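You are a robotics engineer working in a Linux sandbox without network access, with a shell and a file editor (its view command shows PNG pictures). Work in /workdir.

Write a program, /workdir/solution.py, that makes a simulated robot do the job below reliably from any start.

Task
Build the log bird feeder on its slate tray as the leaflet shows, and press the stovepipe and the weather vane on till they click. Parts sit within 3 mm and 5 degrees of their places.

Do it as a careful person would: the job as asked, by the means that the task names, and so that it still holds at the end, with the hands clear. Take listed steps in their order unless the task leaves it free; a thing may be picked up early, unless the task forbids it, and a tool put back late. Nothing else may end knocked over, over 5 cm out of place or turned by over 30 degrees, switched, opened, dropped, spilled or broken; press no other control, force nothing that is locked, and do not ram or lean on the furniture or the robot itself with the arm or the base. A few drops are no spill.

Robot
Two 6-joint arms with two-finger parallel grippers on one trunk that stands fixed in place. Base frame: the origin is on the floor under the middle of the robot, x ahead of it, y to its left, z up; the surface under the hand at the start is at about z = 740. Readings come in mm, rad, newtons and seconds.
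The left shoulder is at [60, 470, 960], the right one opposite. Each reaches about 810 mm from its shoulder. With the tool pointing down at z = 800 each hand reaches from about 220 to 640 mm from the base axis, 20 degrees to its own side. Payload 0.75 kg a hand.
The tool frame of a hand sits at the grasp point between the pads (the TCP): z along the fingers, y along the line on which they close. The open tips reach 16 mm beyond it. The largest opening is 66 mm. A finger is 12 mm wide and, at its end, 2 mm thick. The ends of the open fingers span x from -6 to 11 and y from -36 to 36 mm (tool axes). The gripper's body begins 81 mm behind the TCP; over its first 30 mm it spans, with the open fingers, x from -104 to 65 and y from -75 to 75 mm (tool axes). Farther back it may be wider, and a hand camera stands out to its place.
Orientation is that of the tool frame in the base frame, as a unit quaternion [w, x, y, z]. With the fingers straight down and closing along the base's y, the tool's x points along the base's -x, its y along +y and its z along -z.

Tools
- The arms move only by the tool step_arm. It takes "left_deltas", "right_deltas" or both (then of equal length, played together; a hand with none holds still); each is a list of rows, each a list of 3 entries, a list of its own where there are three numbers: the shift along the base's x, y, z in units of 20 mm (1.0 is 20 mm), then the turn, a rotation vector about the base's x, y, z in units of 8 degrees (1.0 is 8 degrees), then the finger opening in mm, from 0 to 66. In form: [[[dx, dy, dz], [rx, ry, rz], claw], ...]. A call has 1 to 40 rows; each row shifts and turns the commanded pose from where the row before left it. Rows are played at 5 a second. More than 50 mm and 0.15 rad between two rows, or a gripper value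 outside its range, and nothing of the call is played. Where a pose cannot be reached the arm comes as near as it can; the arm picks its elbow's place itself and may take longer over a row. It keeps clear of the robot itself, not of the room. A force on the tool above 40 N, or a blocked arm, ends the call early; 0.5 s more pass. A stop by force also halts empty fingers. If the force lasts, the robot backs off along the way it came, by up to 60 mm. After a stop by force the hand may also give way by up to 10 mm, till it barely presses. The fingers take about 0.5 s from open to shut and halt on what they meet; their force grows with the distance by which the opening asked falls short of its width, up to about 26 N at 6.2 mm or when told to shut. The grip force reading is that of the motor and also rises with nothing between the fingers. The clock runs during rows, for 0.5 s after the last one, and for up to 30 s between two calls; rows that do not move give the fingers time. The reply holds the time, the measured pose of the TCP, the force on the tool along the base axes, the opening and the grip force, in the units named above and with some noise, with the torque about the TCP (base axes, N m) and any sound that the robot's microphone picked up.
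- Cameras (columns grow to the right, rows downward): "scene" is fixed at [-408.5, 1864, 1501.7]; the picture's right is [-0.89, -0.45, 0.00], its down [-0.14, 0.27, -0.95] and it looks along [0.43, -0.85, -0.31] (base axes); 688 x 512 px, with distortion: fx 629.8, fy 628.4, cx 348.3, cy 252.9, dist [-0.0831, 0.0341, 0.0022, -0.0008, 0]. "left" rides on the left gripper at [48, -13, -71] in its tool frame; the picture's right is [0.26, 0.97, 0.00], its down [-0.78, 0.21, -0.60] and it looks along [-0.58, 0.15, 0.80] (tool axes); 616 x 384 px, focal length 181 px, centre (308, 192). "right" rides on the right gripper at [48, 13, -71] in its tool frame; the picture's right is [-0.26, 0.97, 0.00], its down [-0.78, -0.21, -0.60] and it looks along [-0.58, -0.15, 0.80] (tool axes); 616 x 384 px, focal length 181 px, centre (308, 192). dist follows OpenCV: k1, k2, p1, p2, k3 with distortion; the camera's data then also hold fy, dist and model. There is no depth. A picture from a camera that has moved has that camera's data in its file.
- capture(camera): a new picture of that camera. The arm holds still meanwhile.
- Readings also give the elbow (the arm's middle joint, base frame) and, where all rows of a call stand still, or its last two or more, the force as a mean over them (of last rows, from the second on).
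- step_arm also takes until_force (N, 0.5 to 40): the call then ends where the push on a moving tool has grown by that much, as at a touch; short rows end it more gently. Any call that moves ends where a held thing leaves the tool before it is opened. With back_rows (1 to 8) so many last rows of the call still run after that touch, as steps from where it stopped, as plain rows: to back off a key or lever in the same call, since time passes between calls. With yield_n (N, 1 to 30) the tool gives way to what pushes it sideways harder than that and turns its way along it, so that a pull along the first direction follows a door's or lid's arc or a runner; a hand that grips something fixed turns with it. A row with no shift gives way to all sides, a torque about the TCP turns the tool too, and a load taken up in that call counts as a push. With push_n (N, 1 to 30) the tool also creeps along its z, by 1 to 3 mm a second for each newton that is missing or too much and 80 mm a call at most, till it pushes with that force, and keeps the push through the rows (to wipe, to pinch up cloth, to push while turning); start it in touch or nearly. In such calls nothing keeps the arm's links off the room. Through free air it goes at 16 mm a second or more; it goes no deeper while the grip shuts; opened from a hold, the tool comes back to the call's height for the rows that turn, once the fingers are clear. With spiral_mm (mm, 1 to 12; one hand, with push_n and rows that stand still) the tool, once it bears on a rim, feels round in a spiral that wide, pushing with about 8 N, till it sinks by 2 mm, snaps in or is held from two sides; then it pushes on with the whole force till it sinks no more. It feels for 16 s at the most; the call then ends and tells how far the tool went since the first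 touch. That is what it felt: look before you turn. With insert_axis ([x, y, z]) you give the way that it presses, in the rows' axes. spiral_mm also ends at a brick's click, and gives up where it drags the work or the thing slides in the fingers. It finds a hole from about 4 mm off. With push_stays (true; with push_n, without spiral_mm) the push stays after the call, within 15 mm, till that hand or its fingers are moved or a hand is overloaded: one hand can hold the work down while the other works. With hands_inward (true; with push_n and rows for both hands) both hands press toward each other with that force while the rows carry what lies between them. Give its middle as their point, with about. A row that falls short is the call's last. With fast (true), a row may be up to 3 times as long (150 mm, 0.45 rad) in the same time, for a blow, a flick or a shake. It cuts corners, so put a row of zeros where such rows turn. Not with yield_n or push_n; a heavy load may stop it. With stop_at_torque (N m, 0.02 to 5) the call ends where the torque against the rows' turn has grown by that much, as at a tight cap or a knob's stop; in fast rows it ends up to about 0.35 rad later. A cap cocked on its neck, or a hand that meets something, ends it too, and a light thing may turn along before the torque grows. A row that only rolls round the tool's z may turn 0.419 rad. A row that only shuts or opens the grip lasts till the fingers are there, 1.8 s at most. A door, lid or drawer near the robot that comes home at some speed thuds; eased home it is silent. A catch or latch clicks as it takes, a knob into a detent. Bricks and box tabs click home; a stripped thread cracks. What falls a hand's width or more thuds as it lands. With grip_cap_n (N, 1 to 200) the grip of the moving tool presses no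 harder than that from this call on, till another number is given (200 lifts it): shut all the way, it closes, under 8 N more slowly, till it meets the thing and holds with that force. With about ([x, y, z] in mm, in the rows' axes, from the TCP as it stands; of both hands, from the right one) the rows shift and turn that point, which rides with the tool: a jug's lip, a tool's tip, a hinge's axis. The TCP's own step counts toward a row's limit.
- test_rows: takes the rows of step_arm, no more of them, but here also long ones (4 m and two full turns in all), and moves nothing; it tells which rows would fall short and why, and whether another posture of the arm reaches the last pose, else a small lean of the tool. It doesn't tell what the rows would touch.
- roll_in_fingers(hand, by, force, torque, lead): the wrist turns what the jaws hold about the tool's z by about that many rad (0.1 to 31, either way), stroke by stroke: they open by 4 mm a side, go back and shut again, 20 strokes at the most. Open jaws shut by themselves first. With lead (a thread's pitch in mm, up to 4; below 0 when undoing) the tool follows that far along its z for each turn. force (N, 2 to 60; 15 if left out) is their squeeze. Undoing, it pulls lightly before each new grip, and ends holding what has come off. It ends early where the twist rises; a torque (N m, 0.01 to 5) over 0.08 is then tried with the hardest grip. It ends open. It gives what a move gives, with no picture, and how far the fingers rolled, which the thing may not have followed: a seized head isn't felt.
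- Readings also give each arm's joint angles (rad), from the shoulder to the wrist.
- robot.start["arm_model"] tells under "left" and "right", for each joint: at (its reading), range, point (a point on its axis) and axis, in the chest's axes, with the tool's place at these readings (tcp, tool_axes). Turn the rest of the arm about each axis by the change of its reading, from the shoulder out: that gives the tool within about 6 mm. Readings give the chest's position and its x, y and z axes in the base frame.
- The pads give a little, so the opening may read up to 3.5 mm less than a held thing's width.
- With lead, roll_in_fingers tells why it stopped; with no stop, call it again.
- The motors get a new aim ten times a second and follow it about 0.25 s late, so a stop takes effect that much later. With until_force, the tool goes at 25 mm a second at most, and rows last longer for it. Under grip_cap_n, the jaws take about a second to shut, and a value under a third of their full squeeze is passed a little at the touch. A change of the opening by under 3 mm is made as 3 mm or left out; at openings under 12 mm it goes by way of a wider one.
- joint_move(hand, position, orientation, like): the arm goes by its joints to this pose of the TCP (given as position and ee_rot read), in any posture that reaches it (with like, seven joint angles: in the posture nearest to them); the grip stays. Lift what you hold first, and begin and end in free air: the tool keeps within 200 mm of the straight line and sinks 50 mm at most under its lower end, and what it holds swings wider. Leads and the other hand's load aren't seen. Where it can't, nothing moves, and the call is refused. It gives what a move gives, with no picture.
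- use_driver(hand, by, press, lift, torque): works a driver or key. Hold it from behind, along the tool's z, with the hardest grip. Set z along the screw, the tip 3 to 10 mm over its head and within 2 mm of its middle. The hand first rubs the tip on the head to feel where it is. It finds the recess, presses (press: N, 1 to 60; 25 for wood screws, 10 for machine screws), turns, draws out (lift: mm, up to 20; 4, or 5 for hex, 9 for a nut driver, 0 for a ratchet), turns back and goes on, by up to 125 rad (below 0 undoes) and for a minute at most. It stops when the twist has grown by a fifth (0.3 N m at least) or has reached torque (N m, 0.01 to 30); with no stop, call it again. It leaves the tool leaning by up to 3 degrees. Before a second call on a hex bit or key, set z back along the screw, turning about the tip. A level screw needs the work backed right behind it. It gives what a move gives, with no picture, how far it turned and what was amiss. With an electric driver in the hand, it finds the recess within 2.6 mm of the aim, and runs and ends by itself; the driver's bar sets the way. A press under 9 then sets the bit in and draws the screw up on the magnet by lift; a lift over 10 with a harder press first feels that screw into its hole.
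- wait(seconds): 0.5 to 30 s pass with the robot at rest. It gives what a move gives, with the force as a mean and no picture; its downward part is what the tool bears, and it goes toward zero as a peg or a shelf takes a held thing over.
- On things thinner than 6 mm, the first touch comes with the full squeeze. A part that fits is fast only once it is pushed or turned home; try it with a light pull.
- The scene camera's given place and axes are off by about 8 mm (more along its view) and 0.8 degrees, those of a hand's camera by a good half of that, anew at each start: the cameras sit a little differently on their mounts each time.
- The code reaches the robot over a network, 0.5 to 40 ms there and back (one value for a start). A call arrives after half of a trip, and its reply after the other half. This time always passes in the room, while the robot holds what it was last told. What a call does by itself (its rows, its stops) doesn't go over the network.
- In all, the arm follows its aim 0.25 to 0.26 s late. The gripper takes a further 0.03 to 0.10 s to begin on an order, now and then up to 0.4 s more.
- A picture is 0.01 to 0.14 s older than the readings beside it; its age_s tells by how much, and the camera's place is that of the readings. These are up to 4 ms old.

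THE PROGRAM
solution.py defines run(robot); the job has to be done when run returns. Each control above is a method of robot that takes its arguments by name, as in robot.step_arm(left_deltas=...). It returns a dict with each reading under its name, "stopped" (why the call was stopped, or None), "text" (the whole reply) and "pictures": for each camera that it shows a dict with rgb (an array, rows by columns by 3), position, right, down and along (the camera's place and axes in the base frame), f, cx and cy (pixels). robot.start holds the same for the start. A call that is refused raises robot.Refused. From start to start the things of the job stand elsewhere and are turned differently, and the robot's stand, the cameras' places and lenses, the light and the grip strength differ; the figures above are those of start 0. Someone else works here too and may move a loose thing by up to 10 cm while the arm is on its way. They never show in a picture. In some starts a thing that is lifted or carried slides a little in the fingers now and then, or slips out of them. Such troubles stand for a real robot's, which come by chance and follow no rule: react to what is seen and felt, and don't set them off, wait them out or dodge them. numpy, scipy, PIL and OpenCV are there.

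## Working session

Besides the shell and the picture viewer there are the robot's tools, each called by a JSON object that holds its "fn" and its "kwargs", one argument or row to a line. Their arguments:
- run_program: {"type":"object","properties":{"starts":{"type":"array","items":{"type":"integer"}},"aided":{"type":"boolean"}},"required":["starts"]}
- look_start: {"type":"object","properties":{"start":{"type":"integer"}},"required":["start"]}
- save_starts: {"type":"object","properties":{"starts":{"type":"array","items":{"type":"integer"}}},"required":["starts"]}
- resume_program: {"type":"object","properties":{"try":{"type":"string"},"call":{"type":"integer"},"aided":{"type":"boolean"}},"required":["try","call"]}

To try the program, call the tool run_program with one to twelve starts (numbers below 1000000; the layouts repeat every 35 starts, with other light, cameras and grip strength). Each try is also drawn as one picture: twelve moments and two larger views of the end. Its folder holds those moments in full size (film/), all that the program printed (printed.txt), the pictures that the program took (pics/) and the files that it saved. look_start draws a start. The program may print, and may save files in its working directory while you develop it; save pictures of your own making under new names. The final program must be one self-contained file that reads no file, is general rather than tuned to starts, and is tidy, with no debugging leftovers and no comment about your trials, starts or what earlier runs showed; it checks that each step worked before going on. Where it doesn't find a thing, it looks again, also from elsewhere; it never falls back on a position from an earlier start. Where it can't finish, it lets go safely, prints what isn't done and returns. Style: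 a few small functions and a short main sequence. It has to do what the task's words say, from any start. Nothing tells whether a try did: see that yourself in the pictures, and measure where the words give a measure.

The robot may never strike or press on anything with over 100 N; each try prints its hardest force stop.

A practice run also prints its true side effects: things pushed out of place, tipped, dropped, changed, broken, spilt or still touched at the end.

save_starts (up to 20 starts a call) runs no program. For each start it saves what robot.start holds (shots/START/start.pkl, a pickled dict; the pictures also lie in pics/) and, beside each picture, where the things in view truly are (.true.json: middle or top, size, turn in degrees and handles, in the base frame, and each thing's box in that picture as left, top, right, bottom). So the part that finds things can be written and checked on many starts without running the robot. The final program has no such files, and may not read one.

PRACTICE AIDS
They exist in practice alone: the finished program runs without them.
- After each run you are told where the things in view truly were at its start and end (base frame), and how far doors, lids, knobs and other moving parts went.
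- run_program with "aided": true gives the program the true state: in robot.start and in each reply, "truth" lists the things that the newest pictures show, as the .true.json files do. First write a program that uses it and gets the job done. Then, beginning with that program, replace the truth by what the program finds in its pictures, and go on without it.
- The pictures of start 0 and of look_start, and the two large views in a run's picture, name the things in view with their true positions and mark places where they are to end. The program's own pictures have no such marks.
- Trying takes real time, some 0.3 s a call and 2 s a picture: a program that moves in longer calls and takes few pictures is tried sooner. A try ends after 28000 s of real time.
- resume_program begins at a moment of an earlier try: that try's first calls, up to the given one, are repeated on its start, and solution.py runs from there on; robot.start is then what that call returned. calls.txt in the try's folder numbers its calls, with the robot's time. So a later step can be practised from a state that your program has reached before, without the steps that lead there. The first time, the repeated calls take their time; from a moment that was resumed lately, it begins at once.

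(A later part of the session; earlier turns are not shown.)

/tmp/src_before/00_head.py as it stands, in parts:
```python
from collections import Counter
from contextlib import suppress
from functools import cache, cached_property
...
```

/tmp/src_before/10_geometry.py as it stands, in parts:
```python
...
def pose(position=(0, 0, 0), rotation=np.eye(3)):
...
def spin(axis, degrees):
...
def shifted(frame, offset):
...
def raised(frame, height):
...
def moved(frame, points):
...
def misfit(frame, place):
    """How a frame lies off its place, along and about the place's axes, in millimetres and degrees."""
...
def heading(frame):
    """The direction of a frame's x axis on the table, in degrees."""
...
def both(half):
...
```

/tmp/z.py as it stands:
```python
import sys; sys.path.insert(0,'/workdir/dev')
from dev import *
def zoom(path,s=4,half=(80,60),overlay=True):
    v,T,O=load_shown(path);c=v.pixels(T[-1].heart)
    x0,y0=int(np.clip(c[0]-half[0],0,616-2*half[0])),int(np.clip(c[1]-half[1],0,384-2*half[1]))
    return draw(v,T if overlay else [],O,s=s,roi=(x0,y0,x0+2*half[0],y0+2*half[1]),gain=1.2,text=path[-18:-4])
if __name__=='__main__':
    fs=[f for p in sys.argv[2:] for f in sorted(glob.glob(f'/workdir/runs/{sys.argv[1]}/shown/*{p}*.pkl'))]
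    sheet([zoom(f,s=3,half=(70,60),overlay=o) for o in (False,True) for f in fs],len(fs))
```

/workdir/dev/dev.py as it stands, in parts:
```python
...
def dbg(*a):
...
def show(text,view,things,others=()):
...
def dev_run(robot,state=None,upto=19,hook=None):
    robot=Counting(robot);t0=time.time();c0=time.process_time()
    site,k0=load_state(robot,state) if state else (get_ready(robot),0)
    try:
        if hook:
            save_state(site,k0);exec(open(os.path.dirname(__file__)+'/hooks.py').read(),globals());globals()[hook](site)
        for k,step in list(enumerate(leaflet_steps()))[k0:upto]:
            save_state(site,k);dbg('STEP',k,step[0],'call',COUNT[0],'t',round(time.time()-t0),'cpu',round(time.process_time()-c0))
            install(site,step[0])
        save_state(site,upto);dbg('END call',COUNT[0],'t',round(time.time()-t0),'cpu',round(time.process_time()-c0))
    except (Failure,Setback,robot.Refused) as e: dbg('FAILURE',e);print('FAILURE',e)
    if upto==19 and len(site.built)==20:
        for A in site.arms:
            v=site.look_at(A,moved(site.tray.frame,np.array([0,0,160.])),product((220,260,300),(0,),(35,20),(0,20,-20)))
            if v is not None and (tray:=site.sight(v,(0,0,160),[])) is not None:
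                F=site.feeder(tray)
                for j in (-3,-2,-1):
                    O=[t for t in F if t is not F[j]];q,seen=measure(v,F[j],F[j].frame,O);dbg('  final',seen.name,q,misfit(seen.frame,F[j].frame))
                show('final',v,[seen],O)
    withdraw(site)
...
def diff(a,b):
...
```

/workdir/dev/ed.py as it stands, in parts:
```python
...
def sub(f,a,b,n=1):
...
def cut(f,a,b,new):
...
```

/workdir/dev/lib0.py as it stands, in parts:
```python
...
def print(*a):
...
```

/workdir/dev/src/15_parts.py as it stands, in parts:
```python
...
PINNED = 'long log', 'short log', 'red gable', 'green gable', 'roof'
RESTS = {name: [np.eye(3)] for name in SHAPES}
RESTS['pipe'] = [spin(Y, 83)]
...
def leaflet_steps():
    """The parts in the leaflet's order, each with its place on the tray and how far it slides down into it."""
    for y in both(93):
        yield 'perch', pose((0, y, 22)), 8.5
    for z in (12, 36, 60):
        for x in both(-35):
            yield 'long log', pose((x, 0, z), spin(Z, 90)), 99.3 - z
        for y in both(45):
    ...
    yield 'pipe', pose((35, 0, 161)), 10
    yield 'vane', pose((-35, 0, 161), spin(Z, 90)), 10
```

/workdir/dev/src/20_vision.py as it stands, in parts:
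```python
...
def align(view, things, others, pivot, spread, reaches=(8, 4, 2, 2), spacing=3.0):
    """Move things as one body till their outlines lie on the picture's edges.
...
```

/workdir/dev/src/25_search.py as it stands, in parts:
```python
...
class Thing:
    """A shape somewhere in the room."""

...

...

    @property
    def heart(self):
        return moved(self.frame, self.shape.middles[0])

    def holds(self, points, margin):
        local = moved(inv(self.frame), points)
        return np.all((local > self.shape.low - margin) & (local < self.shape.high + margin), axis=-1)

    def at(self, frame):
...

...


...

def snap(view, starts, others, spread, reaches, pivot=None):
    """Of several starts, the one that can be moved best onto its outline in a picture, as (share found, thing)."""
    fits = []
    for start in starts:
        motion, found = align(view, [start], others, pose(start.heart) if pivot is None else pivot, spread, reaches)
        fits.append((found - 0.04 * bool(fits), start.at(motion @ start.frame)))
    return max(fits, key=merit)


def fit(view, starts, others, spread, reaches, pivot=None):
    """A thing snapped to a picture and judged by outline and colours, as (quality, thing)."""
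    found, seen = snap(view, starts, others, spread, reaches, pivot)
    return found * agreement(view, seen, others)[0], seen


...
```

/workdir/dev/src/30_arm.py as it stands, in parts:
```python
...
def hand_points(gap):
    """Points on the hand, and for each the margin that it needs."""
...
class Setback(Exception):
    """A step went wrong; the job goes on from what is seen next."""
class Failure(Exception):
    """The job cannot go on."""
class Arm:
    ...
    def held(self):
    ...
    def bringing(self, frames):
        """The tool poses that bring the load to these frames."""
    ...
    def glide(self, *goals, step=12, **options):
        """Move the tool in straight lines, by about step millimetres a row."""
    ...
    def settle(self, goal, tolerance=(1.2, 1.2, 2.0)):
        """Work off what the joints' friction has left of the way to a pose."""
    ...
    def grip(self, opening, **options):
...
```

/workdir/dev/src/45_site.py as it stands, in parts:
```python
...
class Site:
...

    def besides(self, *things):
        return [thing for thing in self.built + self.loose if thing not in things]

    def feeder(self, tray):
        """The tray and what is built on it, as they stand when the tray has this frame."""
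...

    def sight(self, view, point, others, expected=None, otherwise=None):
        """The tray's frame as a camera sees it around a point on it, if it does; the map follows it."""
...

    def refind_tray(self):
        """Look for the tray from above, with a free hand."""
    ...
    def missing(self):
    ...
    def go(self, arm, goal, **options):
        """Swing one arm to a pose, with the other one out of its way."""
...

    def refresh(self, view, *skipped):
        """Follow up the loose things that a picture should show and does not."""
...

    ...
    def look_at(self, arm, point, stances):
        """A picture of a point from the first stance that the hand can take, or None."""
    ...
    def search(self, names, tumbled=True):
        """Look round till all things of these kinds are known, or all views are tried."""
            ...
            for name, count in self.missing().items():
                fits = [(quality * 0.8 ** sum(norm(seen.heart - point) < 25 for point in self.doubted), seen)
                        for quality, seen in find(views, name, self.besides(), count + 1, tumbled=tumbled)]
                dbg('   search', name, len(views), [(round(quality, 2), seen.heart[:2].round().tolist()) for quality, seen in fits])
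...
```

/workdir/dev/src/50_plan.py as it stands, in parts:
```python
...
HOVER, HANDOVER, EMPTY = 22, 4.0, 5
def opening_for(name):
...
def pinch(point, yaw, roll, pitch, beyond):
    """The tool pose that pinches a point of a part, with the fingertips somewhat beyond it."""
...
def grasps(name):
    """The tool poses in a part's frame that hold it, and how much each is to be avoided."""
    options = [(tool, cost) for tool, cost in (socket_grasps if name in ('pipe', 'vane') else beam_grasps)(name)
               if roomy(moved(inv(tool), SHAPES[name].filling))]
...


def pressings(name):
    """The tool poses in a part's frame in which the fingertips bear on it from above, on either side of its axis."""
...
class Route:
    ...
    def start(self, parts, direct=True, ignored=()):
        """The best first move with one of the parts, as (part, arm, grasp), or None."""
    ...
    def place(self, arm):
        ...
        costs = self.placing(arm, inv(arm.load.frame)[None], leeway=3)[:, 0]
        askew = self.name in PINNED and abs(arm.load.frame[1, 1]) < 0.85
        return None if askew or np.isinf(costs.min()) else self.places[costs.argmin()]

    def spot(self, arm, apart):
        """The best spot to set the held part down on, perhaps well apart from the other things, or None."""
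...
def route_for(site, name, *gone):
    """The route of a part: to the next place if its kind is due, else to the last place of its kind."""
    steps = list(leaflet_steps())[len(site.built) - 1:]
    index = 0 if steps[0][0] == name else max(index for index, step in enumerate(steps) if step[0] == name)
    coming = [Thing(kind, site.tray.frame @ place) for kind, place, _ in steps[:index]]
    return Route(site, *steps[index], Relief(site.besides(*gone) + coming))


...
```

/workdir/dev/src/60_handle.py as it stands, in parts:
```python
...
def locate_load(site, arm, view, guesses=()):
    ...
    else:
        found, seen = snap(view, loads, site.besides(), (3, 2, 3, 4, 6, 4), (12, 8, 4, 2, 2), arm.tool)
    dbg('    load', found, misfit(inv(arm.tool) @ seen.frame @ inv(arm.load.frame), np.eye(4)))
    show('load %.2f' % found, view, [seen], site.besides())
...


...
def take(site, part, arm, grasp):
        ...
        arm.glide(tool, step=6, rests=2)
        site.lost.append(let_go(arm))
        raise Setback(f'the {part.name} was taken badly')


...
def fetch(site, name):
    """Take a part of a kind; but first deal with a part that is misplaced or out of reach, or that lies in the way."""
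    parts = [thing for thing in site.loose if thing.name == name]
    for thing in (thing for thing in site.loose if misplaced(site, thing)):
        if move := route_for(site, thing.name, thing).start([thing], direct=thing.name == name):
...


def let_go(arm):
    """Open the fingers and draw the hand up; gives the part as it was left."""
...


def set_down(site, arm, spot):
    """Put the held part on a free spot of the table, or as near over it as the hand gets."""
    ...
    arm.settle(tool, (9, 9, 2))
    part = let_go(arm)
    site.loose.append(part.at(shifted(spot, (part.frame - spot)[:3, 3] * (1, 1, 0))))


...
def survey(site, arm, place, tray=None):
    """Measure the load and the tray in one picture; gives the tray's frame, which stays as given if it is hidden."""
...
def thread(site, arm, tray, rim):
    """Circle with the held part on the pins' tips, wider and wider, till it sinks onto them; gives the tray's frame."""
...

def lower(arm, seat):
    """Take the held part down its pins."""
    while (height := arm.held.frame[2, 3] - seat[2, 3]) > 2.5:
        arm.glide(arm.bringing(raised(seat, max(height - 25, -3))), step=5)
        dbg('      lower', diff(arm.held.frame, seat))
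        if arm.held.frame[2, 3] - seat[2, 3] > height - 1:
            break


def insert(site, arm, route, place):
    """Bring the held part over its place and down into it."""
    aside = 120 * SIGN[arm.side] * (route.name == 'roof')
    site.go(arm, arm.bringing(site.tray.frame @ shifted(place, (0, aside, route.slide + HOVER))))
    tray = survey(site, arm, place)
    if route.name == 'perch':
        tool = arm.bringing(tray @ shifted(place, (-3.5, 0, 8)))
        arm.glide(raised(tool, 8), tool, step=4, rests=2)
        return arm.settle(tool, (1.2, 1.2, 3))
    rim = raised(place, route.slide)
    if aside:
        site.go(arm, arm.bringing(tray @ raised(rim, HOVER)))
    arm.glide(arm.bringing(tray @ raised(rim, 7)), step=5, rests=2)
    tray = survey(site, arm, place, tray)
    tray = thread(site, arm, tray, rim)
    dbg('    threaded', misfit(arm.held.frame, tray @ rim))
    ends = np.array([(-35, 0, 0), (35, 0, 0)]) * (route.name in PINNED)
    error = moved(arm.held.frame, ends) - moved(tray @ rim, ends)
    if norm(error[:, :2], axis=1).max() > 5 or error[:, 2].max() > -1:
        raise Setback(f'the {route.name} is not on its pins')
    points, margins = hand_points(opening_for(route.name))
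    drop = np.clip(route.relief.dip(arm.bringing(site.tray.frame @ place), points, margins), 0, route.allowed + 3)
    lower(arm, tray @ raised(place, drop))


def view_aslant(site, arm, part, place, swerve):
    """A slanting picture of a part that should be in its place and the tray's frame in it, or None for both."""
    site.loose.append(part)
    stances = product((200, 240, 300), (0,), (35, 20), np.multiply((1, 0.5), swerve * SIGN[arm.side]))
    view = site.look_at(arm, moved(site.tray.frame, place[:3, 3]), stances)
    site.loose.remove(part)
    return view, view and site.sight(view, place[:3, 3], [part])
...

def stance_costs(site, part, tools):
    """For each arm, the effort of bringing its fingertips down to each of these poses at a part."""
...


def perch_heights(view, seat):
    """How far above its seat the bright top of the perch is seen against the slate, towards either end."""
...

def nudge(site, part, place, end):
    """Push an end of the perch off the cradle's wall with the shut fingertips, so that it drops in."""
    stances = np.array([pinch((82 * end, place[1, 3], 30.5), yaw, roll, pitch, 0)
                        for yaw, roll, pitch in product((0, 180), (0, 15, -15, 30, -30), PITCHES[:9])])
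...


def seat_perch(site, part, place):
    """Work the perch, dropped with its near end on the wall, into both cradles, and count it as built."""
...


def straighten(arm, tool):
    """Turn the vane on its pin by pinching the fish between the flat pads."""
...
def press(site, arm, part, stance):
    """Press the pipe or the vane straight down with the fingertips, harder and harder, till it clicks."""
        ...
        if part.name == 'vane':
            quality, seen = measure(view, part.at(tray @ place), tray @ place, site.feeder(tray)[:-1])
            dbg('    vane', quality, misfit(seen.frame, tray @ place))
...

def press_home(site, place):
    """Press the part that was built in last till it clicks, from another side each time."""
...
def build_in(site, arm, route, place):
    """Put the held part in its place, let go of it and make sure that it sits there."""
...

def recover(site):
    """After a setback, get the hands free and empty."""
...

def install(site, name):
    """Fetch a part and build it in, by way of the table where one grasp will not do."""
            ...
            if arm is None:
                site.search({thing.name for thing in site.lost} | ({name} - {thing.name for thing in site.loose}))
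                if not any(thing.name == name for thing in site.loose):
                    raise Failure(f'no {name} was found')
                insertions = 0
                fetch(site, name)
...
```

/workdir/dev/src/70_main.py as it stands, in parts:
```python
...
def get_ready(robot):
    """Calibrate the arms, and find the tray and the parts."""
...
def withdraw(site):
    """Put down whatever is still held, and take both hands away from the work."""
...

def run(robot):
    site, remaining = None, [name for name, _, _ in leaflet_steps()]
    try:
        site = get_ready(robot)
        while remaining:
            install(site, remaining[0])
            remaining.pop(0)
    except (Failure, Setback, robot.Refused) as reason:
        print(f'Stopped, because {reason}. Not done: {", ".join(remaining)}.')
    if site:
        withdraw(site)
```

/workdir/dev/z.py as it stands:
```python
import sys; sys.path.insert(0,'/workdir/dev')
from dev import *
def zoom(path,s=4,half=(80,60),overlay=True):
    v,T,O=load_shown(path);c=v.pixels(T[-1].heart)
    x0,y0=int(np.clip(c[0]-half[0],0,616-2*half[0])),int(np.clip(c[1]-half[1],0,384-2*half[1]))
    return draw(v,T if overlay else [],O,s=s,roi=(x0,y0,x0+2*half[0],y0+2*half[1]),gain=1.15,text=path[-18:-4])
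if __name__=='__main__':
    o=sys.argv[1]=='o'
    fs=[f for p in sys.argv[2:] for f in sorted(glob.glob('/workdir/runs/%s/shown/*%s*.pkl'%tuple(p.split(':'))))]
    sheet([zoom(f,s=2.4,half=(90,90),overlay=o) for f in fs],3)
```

```bash
cd /workdir; n=$(grep -n "short log did not go on" runs/037_start26/dbg.txt | head -1 | cut -d: -f1); sed -n "$((n-52)),$((n-41))p" runs/037_start26/dbg.txt | cut -c1-140; awk -v n=$n 'NR>n' runs/037_start26/dbg.txt | grep -v "thread \|sight\|settle" | head -22 | cut -c1-120; ls runs/037_start26/shown | grep "pick.jpg" | tr '\n' ' '; python - <<'E'
import glob,re
for f in sorted(glob.glob('/workdir/runs/03[357]_*/dbg.txt')):
    name=None;L=open(f).read().splitlines();o=[]
    for i,l in enumerate(L):
        if l.startswith('  start'): name=l[8:].split(' [')[0]
        m=re.match(r'\s+look (\S+) \[(.*)\]',l)
        if m and 'log' in name and 0.5<float(m[1])<0.85: o.append((name[0],m[1],'S' if 'SETBACK' in ''.join(L[i:i+4]) else ''))
    print(f[14:26],o)
E
```

```text
    threaded [-0.0 0.0 -7.9 1.3 0.9 -0.3]
      lower [-1.9 1.2 18.0 -0.0 0.2 0.0]
      lower [-1.7 1.0 -0.2 -0.0 -0.2 0.2]
    sight 0.81 [0.0 -0.4 0.1 -0.1 0.1 -0.1]
    inspect 1.02 [-0.4 0.3 -0.1 -0.3 0.7 1.1]
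STEP 9 short log call 271 t 723 cpu 59
  start short log [542.5 135.4 751.2] left cost 3.0 grasp 0.2 direct
    look 0.00 [0.0 0.0 -0.0 -0.1 -0.0 -0.0]
    refound short log [471.8 141.8 750.9] 0.92
  SETBACK the short log is not where it was
  start short log [471.8 141.8 750.9] left cost 0.6 grasp 0.2 direct
    look 0.71 [-2.5 9.5 -0.4 0.1 0.1 0.4]
    load 0.65 [0.1 0.0 -0.5 0.2 0.1 -0.0]
    load 0.65 [-0.0 -0.1 -0.7 0.2 -0.0 0.1]
    load 0.64 [0.1 -0.0 0.3 -0.1 -0.1 0.1]
    load 0.63 [0.0 0.1 0.3 -0.0 0.4 -0.1]
    load 0.63 [-0.1 -0.0 -0.3 -0.2 0.5 -0.1]
    load 0.64 [-0.1 -0.2 -1.6 -0.3 0.4 -0.1]
  SETBACK the short log did not go on
  stage [347.7 57.3 751.8] 64.42
    load 0.58 [0.2 0.0 -0.6 -0.3 -0.2 -0.2]
  start short log [347.2 59.7 751.8] right cost 0.5 grasp 0.2 direct
    look 0.58 [0.3 -2.0 -0.1 -0.0 0.2 0.2]
    refound short log [345.8 51.6 750.8] 1.07
  SETBACK the short log is not where it was
  start short log [345.8 51.6 750.8] right cost 0.5 grasp 0.2 direct
    look 1.07 [-0.4 -0.0 0.1 -0.0 0.3 -0.0]
    gap 22.30 [-0.5 0.7 0.9 0.0 -0.0 -0.2]
    load 1.14 [-1.4 0.6 1.3 -0.2 -0.9 0.1]
    load 1.12 [0.0 0.1 -0.0 0.2 0.1 -0.1]
    load 1.10 [-0.0 -0.0 0.1 -0.0 -0.1 0.0]
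    load 1.07 [0.2 0.0 -0.3 -0.6 0.2 0.4]
    threaded [-1.3 -0.2 -8.2 0.9 0.4 -0.2]
      lower [-2.5 0.4 17.1 -0.1 -0.2 0.2]
0066_pick.jpg 0084_pick.jpg 0096_pick.jpg 0117_pick.jpg 0137_pick.jpg 0157_pick.jpg 0179_pick.jpg 0198_pick.jpg 0217_pick.jpg 0237_pick.jpg 0253_pick.jpg 0274_pick.jpg 0278_pick.jpg 0361_pick.jpg 0365_pick.jpg 0385_pick.jpg 0403_pick.jpg 0424_pick.jpg 0439_pick.jpg 0457_pick.jpg 0473_pick.jpg 0493_pick.jpg 0511_pick.jpg 0530_pick.jpg 0554_pick.jpg 0567_pick.jpg 0631_pick.jpg 0643_pick.jpg 033_start36/ [('l', '0.82', ''), ('l', '0.79', ''), ('l', '0.79', ''), ('l', '0.54', '')]
033_start40/ []
033_start45/ [('l', '0.83', ''), ('l', '0.78', '')]
033_start46/ []
033_start63/ []
033_start68/ [('l', '0.83', '')]
035_start4/d []
035_start6/d [('s', '0.52', '')]
035_start8/d []
035_start9/d [('l', '0.83', ''), ('l', '0.83', ''), ('l', '0.81', ''), ('l', '0.78', ''), ('l', '0.56', 'S'), ('l', '0.56', '')]
037_start1/d []
037_start10/ [('l', '0.63', 'S')]
037_start12/ []
037_start14/ [('s', '0.56', 'S')]
037_start17/ [('l', '0.60', '')]
037_start20/ [('l', '0.52', 'S')]
037_start26/ [('s', '0.71', ''), ('s', '0.58', 'S')]
037_start33/ []
```

```bash
cd /workdir; python dev/z.py o 037_start26:0278_pick 037_start26:0283_load 037_start26:0361_pick; ls runs/037_start26/shown | grep "^02[78].*jpg" | tr '\n' ' '; grep -A12 "look 0.60" runs/037_start17/dbg.txt | cut -c1-120
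```

```text
0271_inspect.jpg 0271_sight.jpg 0274_pick.jpg 0278_pick.jpg 0283_load.jpg 0286_load.jpg 0286_sight.jpg 0288_load.jpg 0288_sight.jpg     look 0.60 [0.1 3.3 -3.3 0.1 0.0 0.0]
      settle [-0.9 1.0 0.4]
    gap 22.60 [-0.3 -2.2 0.6 0.2 0.3 -0.1]
    load 0.38 [1.4 -2.1 -0.5 -6.2 1.3 2.4]
  SETBACK the long log was taken badly
   search long log 1 ((1.10 (664.00 368.00)) (0.23 (632.00 160.00)))
  start long log [663.9 367.5 751.5] left cost 2.3 grasp 0.4 direct
    look 0.98 [0.7 1.2 -1.3 0.2 -0.3 0.1]
      settle [-1.0 0.7 1.3]
    gap 22.60 [-0.4 -2.3 1.4 0.2 -0.1 -0.1]
    load 0.98 [1.5 -2.0 -0.9 -0.9 0.7 0.1]
    load 1.08 [-0.1 -0.1 -0.2 0.7 -0.2 -0.2]
    sight 0.94 [1.1 0.1 -0.4 0.1 -0.1 -0.3]
```

View /tmp/a.png

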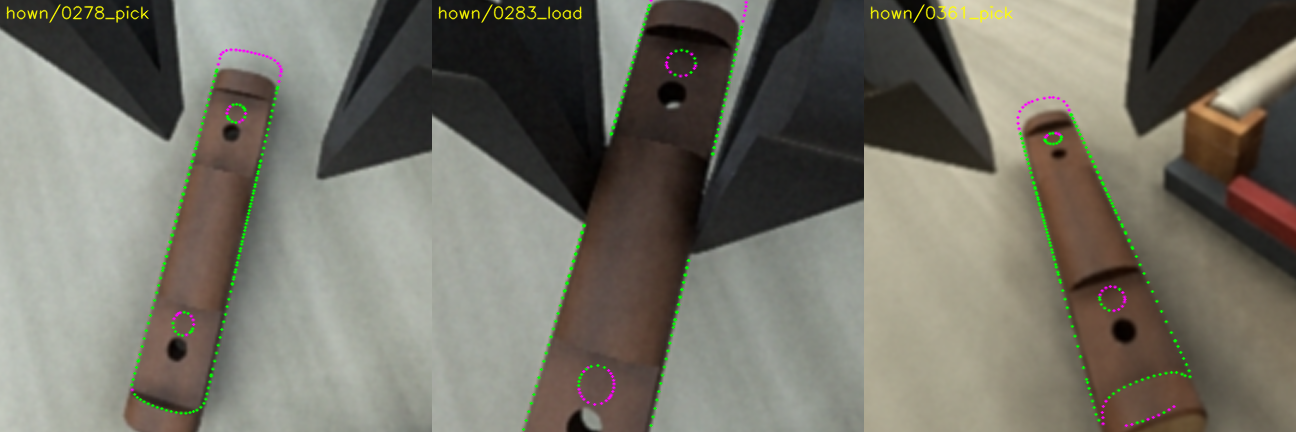

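```bash
cd /workdir; for s in 12 10 20 26; do echo "== $s"; awk '/STEP 16/{f=1} f' runs/037_start$s/dbg.txt | grep -v "sight\|settle\|push\|final\|vane 0\|heard" | grep -B14 "SETBACK.*\(pins\|go on\)" | cut -c1-90 | awk '/thread [0-9]/{n++; if(n%3!=1) next} {print}'; done
```

```text
== 12
STEP 16 roof call 460 t 1201 cpu 93
  start roof [383.7 -289.2 795.6] right cost 1.8 grasp 0.9 direct
    look 1.04 [1.7 -0.4 0.3 0.3 -0.4 -0.1]
    gap 23.20 [-1.2 0.3 1.9 0.2 -0.2 -0.1]
    load 1.05 [0.0 0.2 -0.3 0.1 0.4 -0.1]
    load 1.08 [0.0 -0.0 0.0 -0.0 -0.0 -0.0]
    load 1.02 [0.0 -0.0 -0.0 0.0 0.0 0.0]
    load 0.99 [-0.2 -0.0 0.0 -0.1 1.5 0.1]
      thread 0 [0.0 0.0 -8.0] [-0.6 0.7 -2.8]
    load 0.96 [-1.0 0.0 0.2 0.1 6.6 -0.1]
    threaded [-0.9 1.0 -4.8 0.3 -7.0 0.1]
  SETBACK the roof is not on its pins
--
    gap 17.00 [0.1 -1.6 0.6 0.2 0.0 -0.4]
    load 0.96 [1.0 -2.0 1.1 -0.5 -2.3 -1.0]
    load 0.83 [-0.3 -0.0 -0.2 -0.5 3.4 0.2]
    load 0.59 [1.7 0.2 -1.6 0.5 -0.9 -0.1]
    load 0.65 [-1.5 -0.2 1.5 -0.3 1.3 -0.1]
      thread 1 [-0.3 -0.4 -8.0] [3.3 1.2 -2.3]
      thread 4 [-1.9 0.6 -8.0] [-1.8 1.5 -3.0]
    load 0.77 [0.5 0.0 -0.1 -0.2 -4.4 -0.4]
    threaded [5.5 0.1 -9.4 -0.3 -3.9 0.9]
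  SETBACK the pipe is not on its pins
== 10
    load 0.59 [0.1 0.0 -0.1 0.2 -0.9 -0.3]
      thread 12 [0.0 -1.5 -8.0] [1.0 3.5 -3.5]
      thread 15 [-0.8 -1.1 -8.0] [-1.2 3.7 -4.2]
    load 0.52 [-0.7 -0.1 -0.3 -0.0 -0.6 0.4]
      thread 18 [-1.6 -0.7 -8.0] [-1.6 4.3 -2.6]
      thread 21 [-2.2 -2.2 -8.0] [-7.2 -0.4 -2.8]
  SETBACK the pipe did not go on
== 20
      thread 7 [-2.1 0.9 -8.0] [-3.8 2.6 -3.1]
      thread 10 [-1.5 0.6 -8.0] [-3.8 -1.2 -2.1]
    load 0.73 [0.1 0.2 0.0 0.7 -0.7 0.2]
      thread 13 [-3.3 -0.4 -8.0] [-6.5 -1.8 -2.0]
      thread 16 [-1.7 0.8 -8.0] [-4.7 -3.0 -2.2]
    load 0.65 [-0.0 -0.6 -0.7 2.0 -1.0 0.8]
    threaded [-6.2 -5.8 -11.4 -1.7 -0.9 -2.0]
  SETBACK the vane is not on its pins
== 26
      thread 1 [0.7 1.0 -8.0] [-0.0 0.6 -1.7]
      thread 4 [1.1 0.5 -8.0] [-1.8 0.8 -2.1]
    load 0.89 [-0.4 -0.0 0.0 -0.3 2.7 0.3]
      thread 7 [3.1 0.7 -8.0] [-2.9 4.0 -2.4]
      thread 10 [2.2 -1.2 -8.0] [-3.5 0.6 -2.8]
    load 0.79 [0.0 0.0 0.2 -0.1 -1.6 -0.2]
    threaded [5.2 -0.9 -4.3 -0.5 -1.9 2.0]
  SETBACK the pipe is not on its pins
```

```bash
cd /workdir; python - <<'E'
import glob,re,numpy as np
np.set_printoptions(precision=1,suppress=True)
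for kind in ('pipe','vane','roof'):
  print(kind)
  for f in sorted(glob.glob('/workdir/runs/03[357]_*/dbg.txt')):
    name=None;L=open(f).read().splitlines();T=[]
    for i,l in enumerate(L):
        if l.startswith('STEP'): name=l.split()[2]
        if name!=kind: continue
        v=re.findall(r'\[([-\d. ]+)\]',l)
        if l.startswith('  start'): st=' '.join(l.split('] ')[1].split()[::2])
        if l.strip().startswith('thread '): T.append(np.array(v[1].split(),float))
        if 'threaded' in l or 'did not go' in l:
            low=[x for x in L[i+1:i+4] if 'lower' in x]
            print(' ',f[14:25],st,len(T),'first',T[0],'end',v[0] if v else 'NO','low',low[-1].split('[')[1][:15] if low else '-');T=[]
E
```

```text
pipe
  033_start46 right 4.4 1.6 13 first [-0.8  1.  -3.4] end 1.3 0.6 -10.2 -0.8 0.6 -0.6 low -
  033_start63 right 0.8 0.1 2 first [ 1.3 -0.4 -3.7] end 2.1 -0.7 -5.5 -0.3 -0.4 0.3 low -1.0 0.7 -1.7 0
  033_start68 right 1.9 0.7 2 first [-1.1 -0.  -2.5] end 1.0 1.9 -6.0 -0.4 -0.1 0.2 low -1.6 1.0 0.2 0.
  035_start8/ right 4.7 1.9 2 first [ 2.7 -2.5 -0.6] end 1.3 0.7 -7.8 0.0 0.0 -1.3 low -
  037_start10 right 2.3 1.1 24 first [ 1.6  0.4 -2.5] end NO low -
  037_start10 right 2.3 1.1 5 first [ 1.6  1.9 -2.3] end -2.1 -0.8 -6.3 0.8 2.6 -1.8 low -0.2 -0.3 0.8 0
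  037_start12 right 2.3 1.1 7 first [ 0.4  0.5 -2.3] end 5.5 0.1 -9.4 -0.3 -3.9 0.9 low -
  037_start12 right 2.3 1.1 5 first [-2.3 -1.7 -1.7] end -0.9 0.5 -6.0 1.0 -3.3 0.3 low 0.8 0.9 1.3 0.2
  037_start14 right 2.3 1.1 4 first [ 0.7  4.4 -2. ] end 3.2 -1.2 -8.6 -1.2 -2.7 0.2 low -
  037_start17 right 4.7 1.9 3 first [ 0.9  1.1 -3.2] end 0.1 0.9 -7.6 0.2 1.3 1.1 low -
  037_start20 right 16.5 7.3 2 first [ 0.8 -2.4 -4.1] end -0.5 1.1 -10.0 0.4 0.5 1.0 low -
  037_start26 right 2.3 1.1 12 first [-0.9 -1.4 -2.3] end 5.2 -0.9 -4.3 -0.5 -1.9 2.0 low -
  037_start26 right 2.3 1.1 12 first [-2.1 -0.7 -2. ] end 3.7 -2.6 -9.7 -0.2 0.8 1.3 low -
  037_start33 right 3.8 1.1 10 first [ 0.1 -2.7 -3.4] end 1.6 -1.3 -9.3 -0.1 0.6 -0.3 low -
vane
  033_start46 right 0.9 0.4 2 first [-1.7  0.4 -0.6] end 0.4 -0.1 -3.6 0.5 0.1 -0.1 low -0.4 -0.4 3.4 0
  033_start63 right 0.9 0.4 2 first [-0.3  1.   0. ] end 0.4 -0.7 -5.4 -0.9 0.8 -0.1 low 0.0 1.2 3.8 0.9
  035_start8/ left 0.7 0.1 6 first [ 5.3 -1.2 -2.2] end -2.1 -0.2 -10.2 -0.7 -1.0 -0.9 low -
  037_start10 right 0.5 0.2 1 first [-0.2 -1.2 -8.5] end -1.1 0.3 -8.5 0.9 2.6 0.1 low -
  037_start12 right 0.9 0.4 1 first [-0.4  0.  -7.2] end 0.0 0.4 -7.2 0.0 -1.1 -3.3 low 1.5 1.1 3.0 0.5
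  037_start14 right 0.0 0.0 4 first [ 0.1  5.4 -1.2] end -0.9 -1.3 -7.4 -0.1 2.7 -0.6 low -0.6 1.6 2.1 0.
  037_start17 right 0.5 0.2 1 first [-0.8  0.4 -7.8] end 0.5 0.9 -7.8 -0.0 0.3 0.5 low -
  037_start20 right 1.8 0.9 18 first [ 2.4 -1.8 -2.7] end -6.2 -5.8 -11.4 -1.7 -0.9 -2.0 low -
  037_start20 right 1.8 0.9 4 first [ 1.7 -2.2 -2. ] end 1.6 -1.7 -8.3 0.4 -3.5 -0.6 low -
  037_start26 right 0.1 0.1 4 first [-1.1 -1.3  1. ] end 0.7 -1.6 -6.8 -0.2 -0.6 0.6 low -2.2 2.8 2.0 0.
  037_start33 right 0.9 0.4 3 first [-1.3 -2.2 -2.2] end 0.6 1.4 -5.6 -0.1 -0.3 0.0 low -0.3 2.4 -0.1 0
roof
  033_start46 right 2.1 0.9 2 first [-0.4  2.7 -2.3] end -2.8 0.7 -5.9 0.4 -0.2 -0.2 low -1.5 0.0 2.0 0.
  033_start63 left 0.5 0.2 1 first [ 5.3  1.5 -6.6] end 5.4 1.4 -6.6 -0.4 9.2 -0.2 low -
  033_start63 left 0.5 0.2 1 first [  0.7   0.9 -11. ] end 0.8 0.9 -11.0 0.3 0.5 -0.1 low 0.5 1.0 1.6 0.1
  033_start68 right 2.8 1.2 3 first [-1.3 -0.9 -0.8] end -4.2 -0.5 -5.3 0.2 -8.1 -0.4 low -
  033_start68 left 0.5 0.2 2 first [ 0.5 -1.8  0.9] end -0.5 1.6 -9.3 0.1 0.2 -0.1 low 2.0 -0.1 3.1 -0
  035_start8/ right 2.4 1.2 1 first [ 1.4 -1.  -5.8] end 1.4 -1.0 -5.8 0.4 4.7 0.4 low -1.1 1.3 2.5 0.
  037_start10 right 0.9 0.4 1 first [ 0.   0.4 -7.4] end 0.0 0.4 -7.4 0.3 0.5 -0.2 low -1.6 1.2 1.1 0.
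  037_start12 right 1.8 0.9 2 first [-0.6  0.7 -2.8] end -0.9 1.0 -4.8 0.3 -7.0 0.1 low -
  037_start12 right 1.8 0.9 2 first [-0.5  1.2 -0.1] end -1.1 1.4 -11.4 -0.0 0.6 0.0 low 0.8 1.8 1.5 0.3
  037_start14 right 0.3 0.0 3 first [ 1.5  3.4 -0.9] end -2.6 -0.2 -7.3 -0.5 0.5 0.3 low 0.4 2.5 1.1 -0.
  037_start17 right 2.6 0.7 2 first [ 0.1  1.1 -3.8] end -0.5 1.9 -14.3 -0.1 0.4 -0.3 low 0.6 0.1 0.7 -0.
  037_start20 left 0.9 0.4 2 first [-1.4 -1.2 -3.4] end 0.8 0.6 -4.8 -0.3 -0.5 0.4 low -0.1 1.8 0.7 0.
  037_start26 right 0.2 0.1 2 first [-1.3 -1.3 -2.6] end -2.7 1.7 -6.1 0.3 0.6 0.1 low -3.6 1.3 -0.3 0
  037_start33 right 2.4 1.2 3 first [ 0.7 -2.1 -1.2] end -2.3 -1.4 -5.1 0.2 6.1 0.1 low -0.2 0.6 2.4 0.
```

```bash
cd /workdir/dev; cat > e_.py <<'E'
from ed import *
sub('15_parts.py',"""    yield 'vane', pose((-35, 0, 161), spin(Z, 90)), 10""","""    yield 'vane', pose((-35, 0, 161), spin(Z, 90)), 10


STEPS = list(leaflet_steps())""")
cut('25_search.py','def snap(view','def fit(view','''def snap(view, starts, others, spread, reaches, pivot=None):
    """Of several starts, the one that can be moved best onto its outline in a picture, as (share found, thing).

    The notch of a log is easily taken for its end, so a log that fits poorly is also tried slid along.
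    """
    def snapped(start, steps, handicap):
        motion, share = align(view, [start], others, pose(start.heart) if pivot is None else pivot, spread, steps)
        return share - handicap, start.at(motion @ start.frame)
    found, seen = max((snapped(start, reaches, 0.04 * bool(index)) for index, start in enumerate(starts)), key=merit)
    slid = [seen.at(seen.frame @ pose((slide, 0, 0))) for slide in (9, -9) if 'log' in seen.name and 0.35 < found < 0.85]
    return max([(found, seen)] + [snapped(start, reaches[-3:], 0.04) for start in slid], key=merit)


''')
sub('45_site.py','''    def besides(self''','''    @property
    def due(self):
        """The leaflet's next step."""
        return STEPS[len(self.built) - 1]

    def besides(self''')
sub('45_site.py','''    def refresh(self''','''    def credit(self, thing):
        """How far a find is to be trusted, in view of those at its place that came to nothing."""
        return 0.8 ** sum(norm(thing.heart - point) < 25 for point in self.doubted)

    def refresh(self''')
sub('45_site.py','''(quality * 0.8 ** sum(norm(seen.heart - point) < 25 for point in self.doubted), seen)
                        for''','''(quality * self.credit(seen), seen)
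                        for''')
sub('50_plan.py','''        askew = self.name in PINNED and abs(arm.load.frame[1, 1]) < 0.85
        return None if askew or np.isinf(costs.min()) else self.places[costs.argmin()]''','''        askew = abs(arm.load.frame[1, 1]) < 0.85 or abs(moved(inv(arm.load.frame), TIPS)[0]) > 32
        return None if askew and self.name in PINNED or np.isinf(costs.min()) else self.places[costs.argmin()]''')
sub('50_plan.py',"steps = list(leaflet_steps())[len(site.built) - 1:]","steps = STEPS[len(site.built) - 1:]")
sub('50_plan.py','''    steps = list(leaflet_steps())
    last = max(index for index, step in enumerate(steps) if step[0] == part.name)
    feeder = [Thing(kind, site.tray.frame @ place) for kind, place, _ in steps[:last]]''','''    last = max(index for index, step in enumerate(STEPS) if step[0] == part.name)
    feeder = [Thing(kind, site.tray.frame @ place) for kind, place, _ in STEPS[:last]]''')
F='60_handle.py'
sub(F,'''        found, seen = snap(view, loads, site.besides(), (3, 2, 3, 4, 6, 4), (12, 8, 4, 2, 2), arm.tool)
''','''        hinge, fitting = arm.tool @ pose(TIPS - 4 * Z), (site.besides(), (3, 2, 3, 4, 6, 4), (12, 8, 4, 2, 2), arm.tool)
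        found, seen = snap(view, loads, *fitting)
        if found < 0.75:
            tilts = [seen.at(hinge @ pose(rotation=spin(Y, tilt)) @ inv(hinge) @ loads[0].frame) for tilt in (12, -12, 25, -25)]
            better, tilted = snap(view, tilts, *fitting)
            found, seen = max((found, seen), (better - 0.1, tilted), key=merit)
''')
sub(F,"site.lost.append(let_go(arm))","let_go(site, arm)")
cut(F,'def let_go','def set_down','''def let_go(site, arm):
    """Open the fingers and draw the hand up; the part counts as lost till it is seen again."""
    site.lost.append(arm.held)
    arm.load = None
    arm.grip(min(round(arm.gap + 13), 66))
    arm.glide(raised(arm.tool, 20), raised(arm.tool @ pose((0, 0, -20)), 35), step=8, rests=2)


''')
sub(F,'''    part = let_go(arm)
    site.loose.append''','''    let_go(site, arm)
    part = site.lost.pop()
    site.loose.append''')
cut(F,'def lower(','def stance_costs','''def lower(arm, seat):
    """Take the held part down its pins; gives the height at which it stopped."""
    while (height := arm.held.frame[2, 3] - seat[2, 3]) > 2.5:
        arm.glide(arm.bringing(raised(seat, max(height - 25, -3))), step=5)
        dbg('      lower', diff(arm.held.frame, seat))
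        if arm.held.frame[2, 3] - seat[2, 3] > height - 1:
            break
    return height


def check_pins(part, rim, depth):
    """Make sure that each hole of a part has sunk onto its pin by this much."""
    holes = np.array([(-35, 0, 0), (35, 0, 0)]) * (part.name in PINNED)
    error = moved(part.frame, holes) - moved(rim, holes)
    dbg('    threaded', misfit(part.frame, rim))
    if norm(error[:, :2], axis=1).max() > 5 or error[:, 2].max() > -depth:
        raise Setback(f'the {part.name} is not on its pins')


def insert(site, arm, route, place):
    """Bring the held part over its place and down into it."""
    aside = 120 * SIGN[arm.side] * (route.name == 'roof')
    site.go(arm, arm.bringing(site.tray.frame @ shifted(place, (0, aside, route.slide + HOVER))))
    tray = survey(site, arm, place)
    if route.name == 'perch':
        tool = arm.bringing(tray @ shifted(place, (-3.5, 0, 8)))
        arm.glide(raised(tool, 8), tool, step=4, rests=2)
        return arm.settle(tool, (1.2, 1.2, 3))
    rim = raised(place, route.slide)
    if aside:
        site.go(arm, arm.bringing(tray @ raised(rim, HOVER)))
    arm.glide(arm.bringing(tray @ raised(rim, 7)), step=5, rests=2)
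    tray = thread(site, arm, survey(site, arm, place, tray), rim)
    check_pins(arm.held, tray @ rim, 1)
    points, margins = hand_points(opening_for(route.name))
    drop = np.clip(route.relief.dip(arm.bringing(site.tray.frame @ place), points, margins), 0, route.allowed + 3)
    if lower(arm, tray @ raised(place, drop)) > 7 and route.name in PINNED:
        tray = survey(site, arm, rim, tray)
        check_pins(arm.held, tray @ rim, 8)


def view_aslant(site, arm, swerve):
    """A slanting picture of the place that is due and the tray's frame in it, or None for both."""
    name, place, _ = site.due
    site.loose.append(part := Thing(name, site.tray.frame @ place))
    stances = product((200, 240, 300), (0,), (35, 20), np.multiply((1, 0.5), swerve * SIGN[arm.side]))
    try:
        view = site.look_at(arm, part.frame[:3, 3], stances)
    finally:
        site.loose.remove(part)
    return view, view and site.sight(view, place[:3, 3], [part])


def measure(view, part, others):
    """A part as a picture shows it near its seat, as (quality, thing)."""
    return fit(view, [part], others, (1.5, 1.5, 3, 2, 3, 3), (12, 8, 4, 2, 2), part.frame)


def inspect(site):
    """Whether the part that is due sits in its place, seen if need be from two sides; one that hangs above it is loose."""
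    name, place, slide = site.due
    arm, needed, hanging = min(site.arms, key=lambda arm: arm.parked), 0.25 if name in PRESSED else 0.55, []
    for swerve in (0, 35):
        view, tray = view_aslant(site, arm, swerve)
        if tray is None:
            site.refind_tray()
            continue
        part, others = Thing(name, tray @ place), site.feeder(tray) + site.loose
        quality, seen = measure(view, part, others)
        dbg('    inspect', quality, misfit(seen.frame, part.frame))
        show('inspect %.2f' % quality, view, [seen], others)
        if quality > needed and np.all(abs(misfit(seen.frame, part.frame)) < (4, 4, 4.5, 5, 4, 5)):
            return True
        starts = [part.at(raised(part.frame, height)) for height in np.arange(4, slide + 4, 8)]
        quality, seen = fit(view, starts, others, (2, 2, 5, 7, 7, 3), (12, 8, 4, 2, 2))
        dbg('    hanging', quality, misfit(seen.frame, part.frame))
        hanging.append((quality * site.credit(seen), seen))
    site.loose += [seen for quality, seen in sorted(hanging, key=merit)[-1:] if quality > needed]
    return False


''')
sub('15_parts.py',"RESTS = {","PRESSED = 'pipe', 'vane'\nRESTS = {")
sub('50_plan.py',"if name in ('pipe', 'vane') else","if name in PRESSED else")
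sub(F,'def nudge(site, part, place, end):','def nudge(site, place, end):')
sub(F,'''    stances = np.array([pinch((82''','''    part = Thing('perch', site.tray.frame @ place)
    stances = np.array([pinch((82''')
cut(F,'def seat_perch','def straighten','''def seat_perch(site, place):
    """Work the perch, dropped with its near end on the wall, into both cradles."""
    end = -1
    for swerve in (-35, -50):
        with suppress(Setback):
            nudge(site, place, end)
        view, tray = view_aslant(site, site.arms[int(place[1, 3] < 0)], swerve)
        heights = np.full(2, np.nan) if tray is None else perch_heights(view, tray @ place)
        dbg('    perch', heights)
        show('perch', view, [Thing('perch', site.tray.frame @ place if tray is None else tray @ place)], site.besides())
        if -1.5 < heights.min() and heights.max() < 4 and np.ptp(heights) < 2.5:
            return
        end = np.sign(heights[1] - heights[0]) if np.ptp(heights) > 1.5 else -end
    site.loose.append(Thing('perch', site.tray.frame @ place))
    raise Setback('the perch does not lie in its cradles')


''')
sub(F,"measure(view, part.at(tray @ place), tray @ place, site.feeder(tray)[:-1])","measure(view, part.at(tray @ place), site.feeder(tray)[:-1])")
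cut(F,'def press_home','def recover','''def press_home(site, name, place):
    """Press the pipe or the vane till it clicks, from another side each time."""
    tried = np.zeros((len(site.arms), len(stances := pressings(name))))
    for _ in range(5):
        part = Thing(name, site.tray.frame @ place)
        costs = stance_costs(site, part, part.frame @ stances)
        if any(arm.clicked for arm in site.arms) or np.isinf(costs.min()):
            break
        side, stance = np.unravel_index((costs + tried).argmin(), costs.shape)
        arm, tried[side] = site.arms[side], tried[side] + 0.5 * (stances[:, :3, 2] @ stances[stance, :3, 2] > 0.95)
        dbg('  press', arm.side, costs[side, stance], stances[stance, :3, 2])
        site.built.append(part)
        with suppress(Setback):
            press(site, arm, part, stances[stance])
        site.built.pop()
        with suppress(Setback):
            arm.glide(raised(arm.tool, 3), rests=2)
            arm.glide(raised(arm.tool, 40), step=6, opening=16)
        if not arm.clicked and not inspect(site):
            raise Setback(f'the {name} is off its pin')
    if not any(arm.clicked for arm in site.arms):
        raise Failure(f'the {name} did not click')


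def secure(site):
    """Finish off the part that has been put in its place, and count it as built."""
    name, place, _ = site.due
    if name == 'perch':
        seat_perch(site, place)
    elif name in PRESSED:
        press_home(site, name, place)
    site.built.append(Thing(name, site.tray.frame @ place))


def deliver(site, arm, may_insert):
    """Put the held part in its place, or else on the table for a better grasp; tells whether it went in its place."""
    route = route_for(site, arm.load.name)
    due = route.name == site.due[0]
    if not (due and may_insert) or (place := route.place(arm)) is None:
        if (spot := route.spot(arm, apart=not due)) is None:
            raise Failure(f'there is nowhere to put the {route.name}')
        dbg('  stage', spot[:3, 3], heading(spot))
        set_down(site, arm, spot)
        return False
    for hand in site.arms:
        hand.clicked = False
    try:
        insert(site, arm, route, place)
    except Setback:
        if not arm.clicked:
            raise
    let_go(site, arm)
    return True


''')
cut(F,'def install',None,'''def install(site):
    """Fetch the part that is due and build it in; what is done next always follows from what is known by then."""
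    name, deliveries = site.due[0], 0
    for site.attempt in range(40):
        try:
            if arm := next((arm for arm in site.arms if arm.load), None):
                deliveries += 1
                if deliver(site, arm, deliveries <= 2) and name not in PINNED:
                    return secure(site)
            elif site.attempt and site.missing()[name] and inspect(site):
                return secure(site)
            else:
                deliveries = 0
                fetch(site, name)
        except Setback as setback:
            dbg('  SETBACK', setback)
            recover(site)
    raise Failure(f'the {name} would not go into its place')
''')
sub(F,'''    parts = [thing for thing in site.loose if thing.name == name]
    for thing in (''','''    site.search({thing.name for thing in site.lost} | ({name} - {thing.name for thing in site.loose}))
    if not (parts := [thing for thing in site.loose if thing.name == name]):
        raise Failure(f'no {name} was found')
    for thing in (''')
sub('70_main.py',"let_go(arm)","let_go(site, arm)")
cut('70_main.py','def run(',None,'''def run(robot):
    site = None
    try:
        site = get_ready(robot)
        for _ in STEPS:
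            install(site)
    except (Failure, Setback, robot.Refused) as reason:
        remaining = STEPS[len(site.built) - 1:] if site else STEPS
        print(f'Stopped, because {reason}. Not done: {", ".join(name for name, _, _ in remaining)}.')
    if site:
        withdraw(site)
''')
sub('../dev.py',"install(site,step[0])","install(site)")
sub('../dev.py',"measure(v,F[j],F[j].frame,O)","measure(v,F[j],O)")
E
python e_.py; cat sim.py
```

```text
import sys; sys.path.insert(0,'/workdir/dev')
import dev
from dev import *
from multiprocessing import Pool
G=vars(dev)
def fake_arm(side,rng):
    A=Arm.__new__(Arm);A.side=side;A.offsets=np.radians(rng.normal(0,1.0,6));A.mount=nominal_mount(side);A.load=None;A.parked=True;A.gap=66;return A
def one(arg):
    n,seed=arg
    rng=np.random.default_rng([n,seed]);L=[Thing(*t) for t in pickle.load(open(f'/workdir/dev/layout{n}.pkl','rb'))]
    site=Site([fake_arm(s,rng) for s in SIGN],L[0].frame);site.loose=L[1:];out=[];t0=time.time();last=[''];notes=[]
    def dbg(*a):
        if a[0]=='   astray' and len(site.built)==1 and a[4]>a[3]+1 and not out: notes.append(f'{a[1]} {a[3]:.1f}->{a[4]:.1f}')
        if a[0]=='  start': last[0]=a[4][5:]+'/'+a[5][6:]
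    G['dbg']=dbg
    def take(site,part,arm,grasp):
        site.loose.remove(part);arm.load=part.at(inv(grasp));out.append((part.name[0] if part.name!='pipe' else 'I') if part.name!='roof' else 'R')
        if float(last[0].split('/')[0])>8: out.append('['+last[0]+']')
        if seed and float(last[0].split('/')[1])<0: pass
    def set_down(site,arm,spot):
        arm_name=arm.load.name;site.loose.append(arm.load.at(spot));arm.load=None;out.append('^' if abs(spot[2,0])>.9 and 'log' in arm_name else '>')
    def build_in(site,arm,route,place):
        site.built.append(arm.load.at(site.tray.frame@place));arm.load=None;out.append(' ')
    def lose(thing): raise Failure('unreachable %s %s'%(thing.name,thing.heart.round()))
    def drag(site,log,arm,stance,shift):
        s=np.sign(moved(stance,TIPS)[0]);L=log.shape.high[0]-22
        p=moved(log.frame,s*L*X);q=moved(log.frame,-s*0.6*L*X)
        for _ in range(10): p=p+shift/10;q=p+unit(q-p)*1.6*L
        d=unit(p-q)*s;site.loose[site.loose.index(log)]=log.at(pose(p-s*L*d,spin(Z,np.degrees(np.arctan2(d[1],d[0])))));out.append('D%.0f '%norm(shift))
    if len(sys.argv)>1 and seed>=100:
        for name,rot in (('long log',spin(X,90)),('short log',spin(X,90)),('long log',spin(X,45)),('red gable',spin(X,95.3))):
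            i=rng.choice([i for i,t in enumerate(site.loose) if t.name==name]);t=site.loose[i];site.loose[i]=t.at(pose(t.heart*(1,1,0),spin(Z,heading(t.frame)))@resting(name,rot))
    G.update(drag=drag,take=take,set_down=set_down,build_in=build_in);site.search=lambda names:None;site.lose=lose
    try:
        for name,*_ in leaflet_steps(): install(site,name)
    except Failure as e: out.append('FAIL '+str(e))
    return f'{n:2d} {time.time()-t0:3.0f}s '+''.join(out)+' | '+', '.join(notes)
if __name__=='__main__':
    ns=[int(a) for a in sys.argv[2:]] or sorted(int(f[19:-4]) for f in glob.glob('/workdir/dev/layout*.pkl'))
    with Pool(2) as p:
        for r in p.imap(one,[(n,int(sys.argv[1])) for n in ns]): print(r,flush=True)
```

```bash
cd /workdir/dev; cat > e_.py <<'E'
from ed import *
F='60_handle.py'
sub('00_head.py','import suppress','import contextmanager, suppress')
sub('45_site.py','''    def feeder(self''','''    @contextmanager
    def including(self, part):
        """Reckon for a while with a part that is neither loose nor built yet."""
        self.loose.append(part)
        try:
            yield
        finally:
            self.loose.remove(part)

    def feeder(self''')
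cut(F,'    site.loose.append(part := Thing','def measure','''    part = Thing(name, site.tray.frame @ place)
    stances = product((200, 240, 300), (0,), (35, 20), np.multiply((1, 0.5), swerve * SIGN[arm.side]))
    with site.including(part):
        view = site.look_at(arm, part.frame[:3, 3], stances)
        return view, view and site.sight(view, place[:3, 3])


''')
sub(F,'''        site.built.append(part)
        with suppress(Setback):
            press(site, arm, part, stances[stance])
        site.built.pop()
''','''        with suppress(Setback), site.including(part):
            press(site, arm, part, stances[stance])
''')
sub(F,"site.feeder(tray)[:-1]","site.feeder(tray)",0)
sub('45_site.py',"def sight(self, view, point, others, expected","def sight(self, view, point, others=(), expected")
sub('../sim.py','''    def build_in(site,arm,route,place):
        site.built.append(arm.load.at(site.tray.frame@place));arm.load=None;out.append(' ')
''','''    def let_go(site,arm): arm.load=None;out.append(' ')
    N=lambda *a:True
''')
sub('../sim.py',"build_in=build_in)","let_go=let_go,insert=N,inspect=N,seat_perch=N,press_home=N)")
sub('../sim.py',"install(site,name)","install(site)")
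E
python e_.py; cd /workdir; for r in 035_start4 035_start6 035_start8 035_start9 037_start12 037_start14 037_start17; do python dev/t_find.py $r 2>&1 | tail -4 | cut -c1-200; done
```

```text
start4 26s leaf:64 |36 roof:97 red :85 |37 gree:88 |41 long:96 78 |35? shor:103 103 |30? perc:75 68 |28@371,48 pipe:81@328,-348 vane:86@557,-306 |30@502,629
start6 28s leaf:61 roof:92 red :87 |32 gree:82 |36 long:102 101 |54? shor:109 106 |45? perc:59 57 |22@507,-72 pipe:86@669,-345 vane:58@457,-301
start8 27s leaf:58 roof:89 red :84 |32 gree:69 |37 long:104 101 |54? shor:107 101 |43? perc:68 67 |60@441,163 pipe:89@513,-316 vane:87@595,-139
start9 23s leaf:77 roof:97 red :79<14> |28 gree:91<13> |28 long:97 80 |55? shor:100 99<13> |50? perc:77<14> 70<14> |33@424,117 pipe:88@527,-498 |22@203,-197 vane:84@436,-488 |41@494,580
start12 34s leaf:73 roof:90 red :74 |35 gree:92 |36 long:101 95 |50? shor:107 103 |53? perc:70 65 |41@404,184 pipe:84@689,-334 |28@241,-324 vane:81@529,-382 |21@239,-614
start14 26s leaf:50 roof:79 red :85 |39 gree:84 |37 long:106 93 |48? shor:104 102 |37? perc:72 72 |44@412,94 pipe:94@492,-570 vane:89@605,-483 |25@493,578
start17 30s leaf:65 roof:96 red :94<13> |40 gree:82<14> |42 long:105 105 |48? shor:108 102 |46? perc:81 80 |30@425,-155 pipe:97@503,-383 |29@206,-323 vane:91@591,-270
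```

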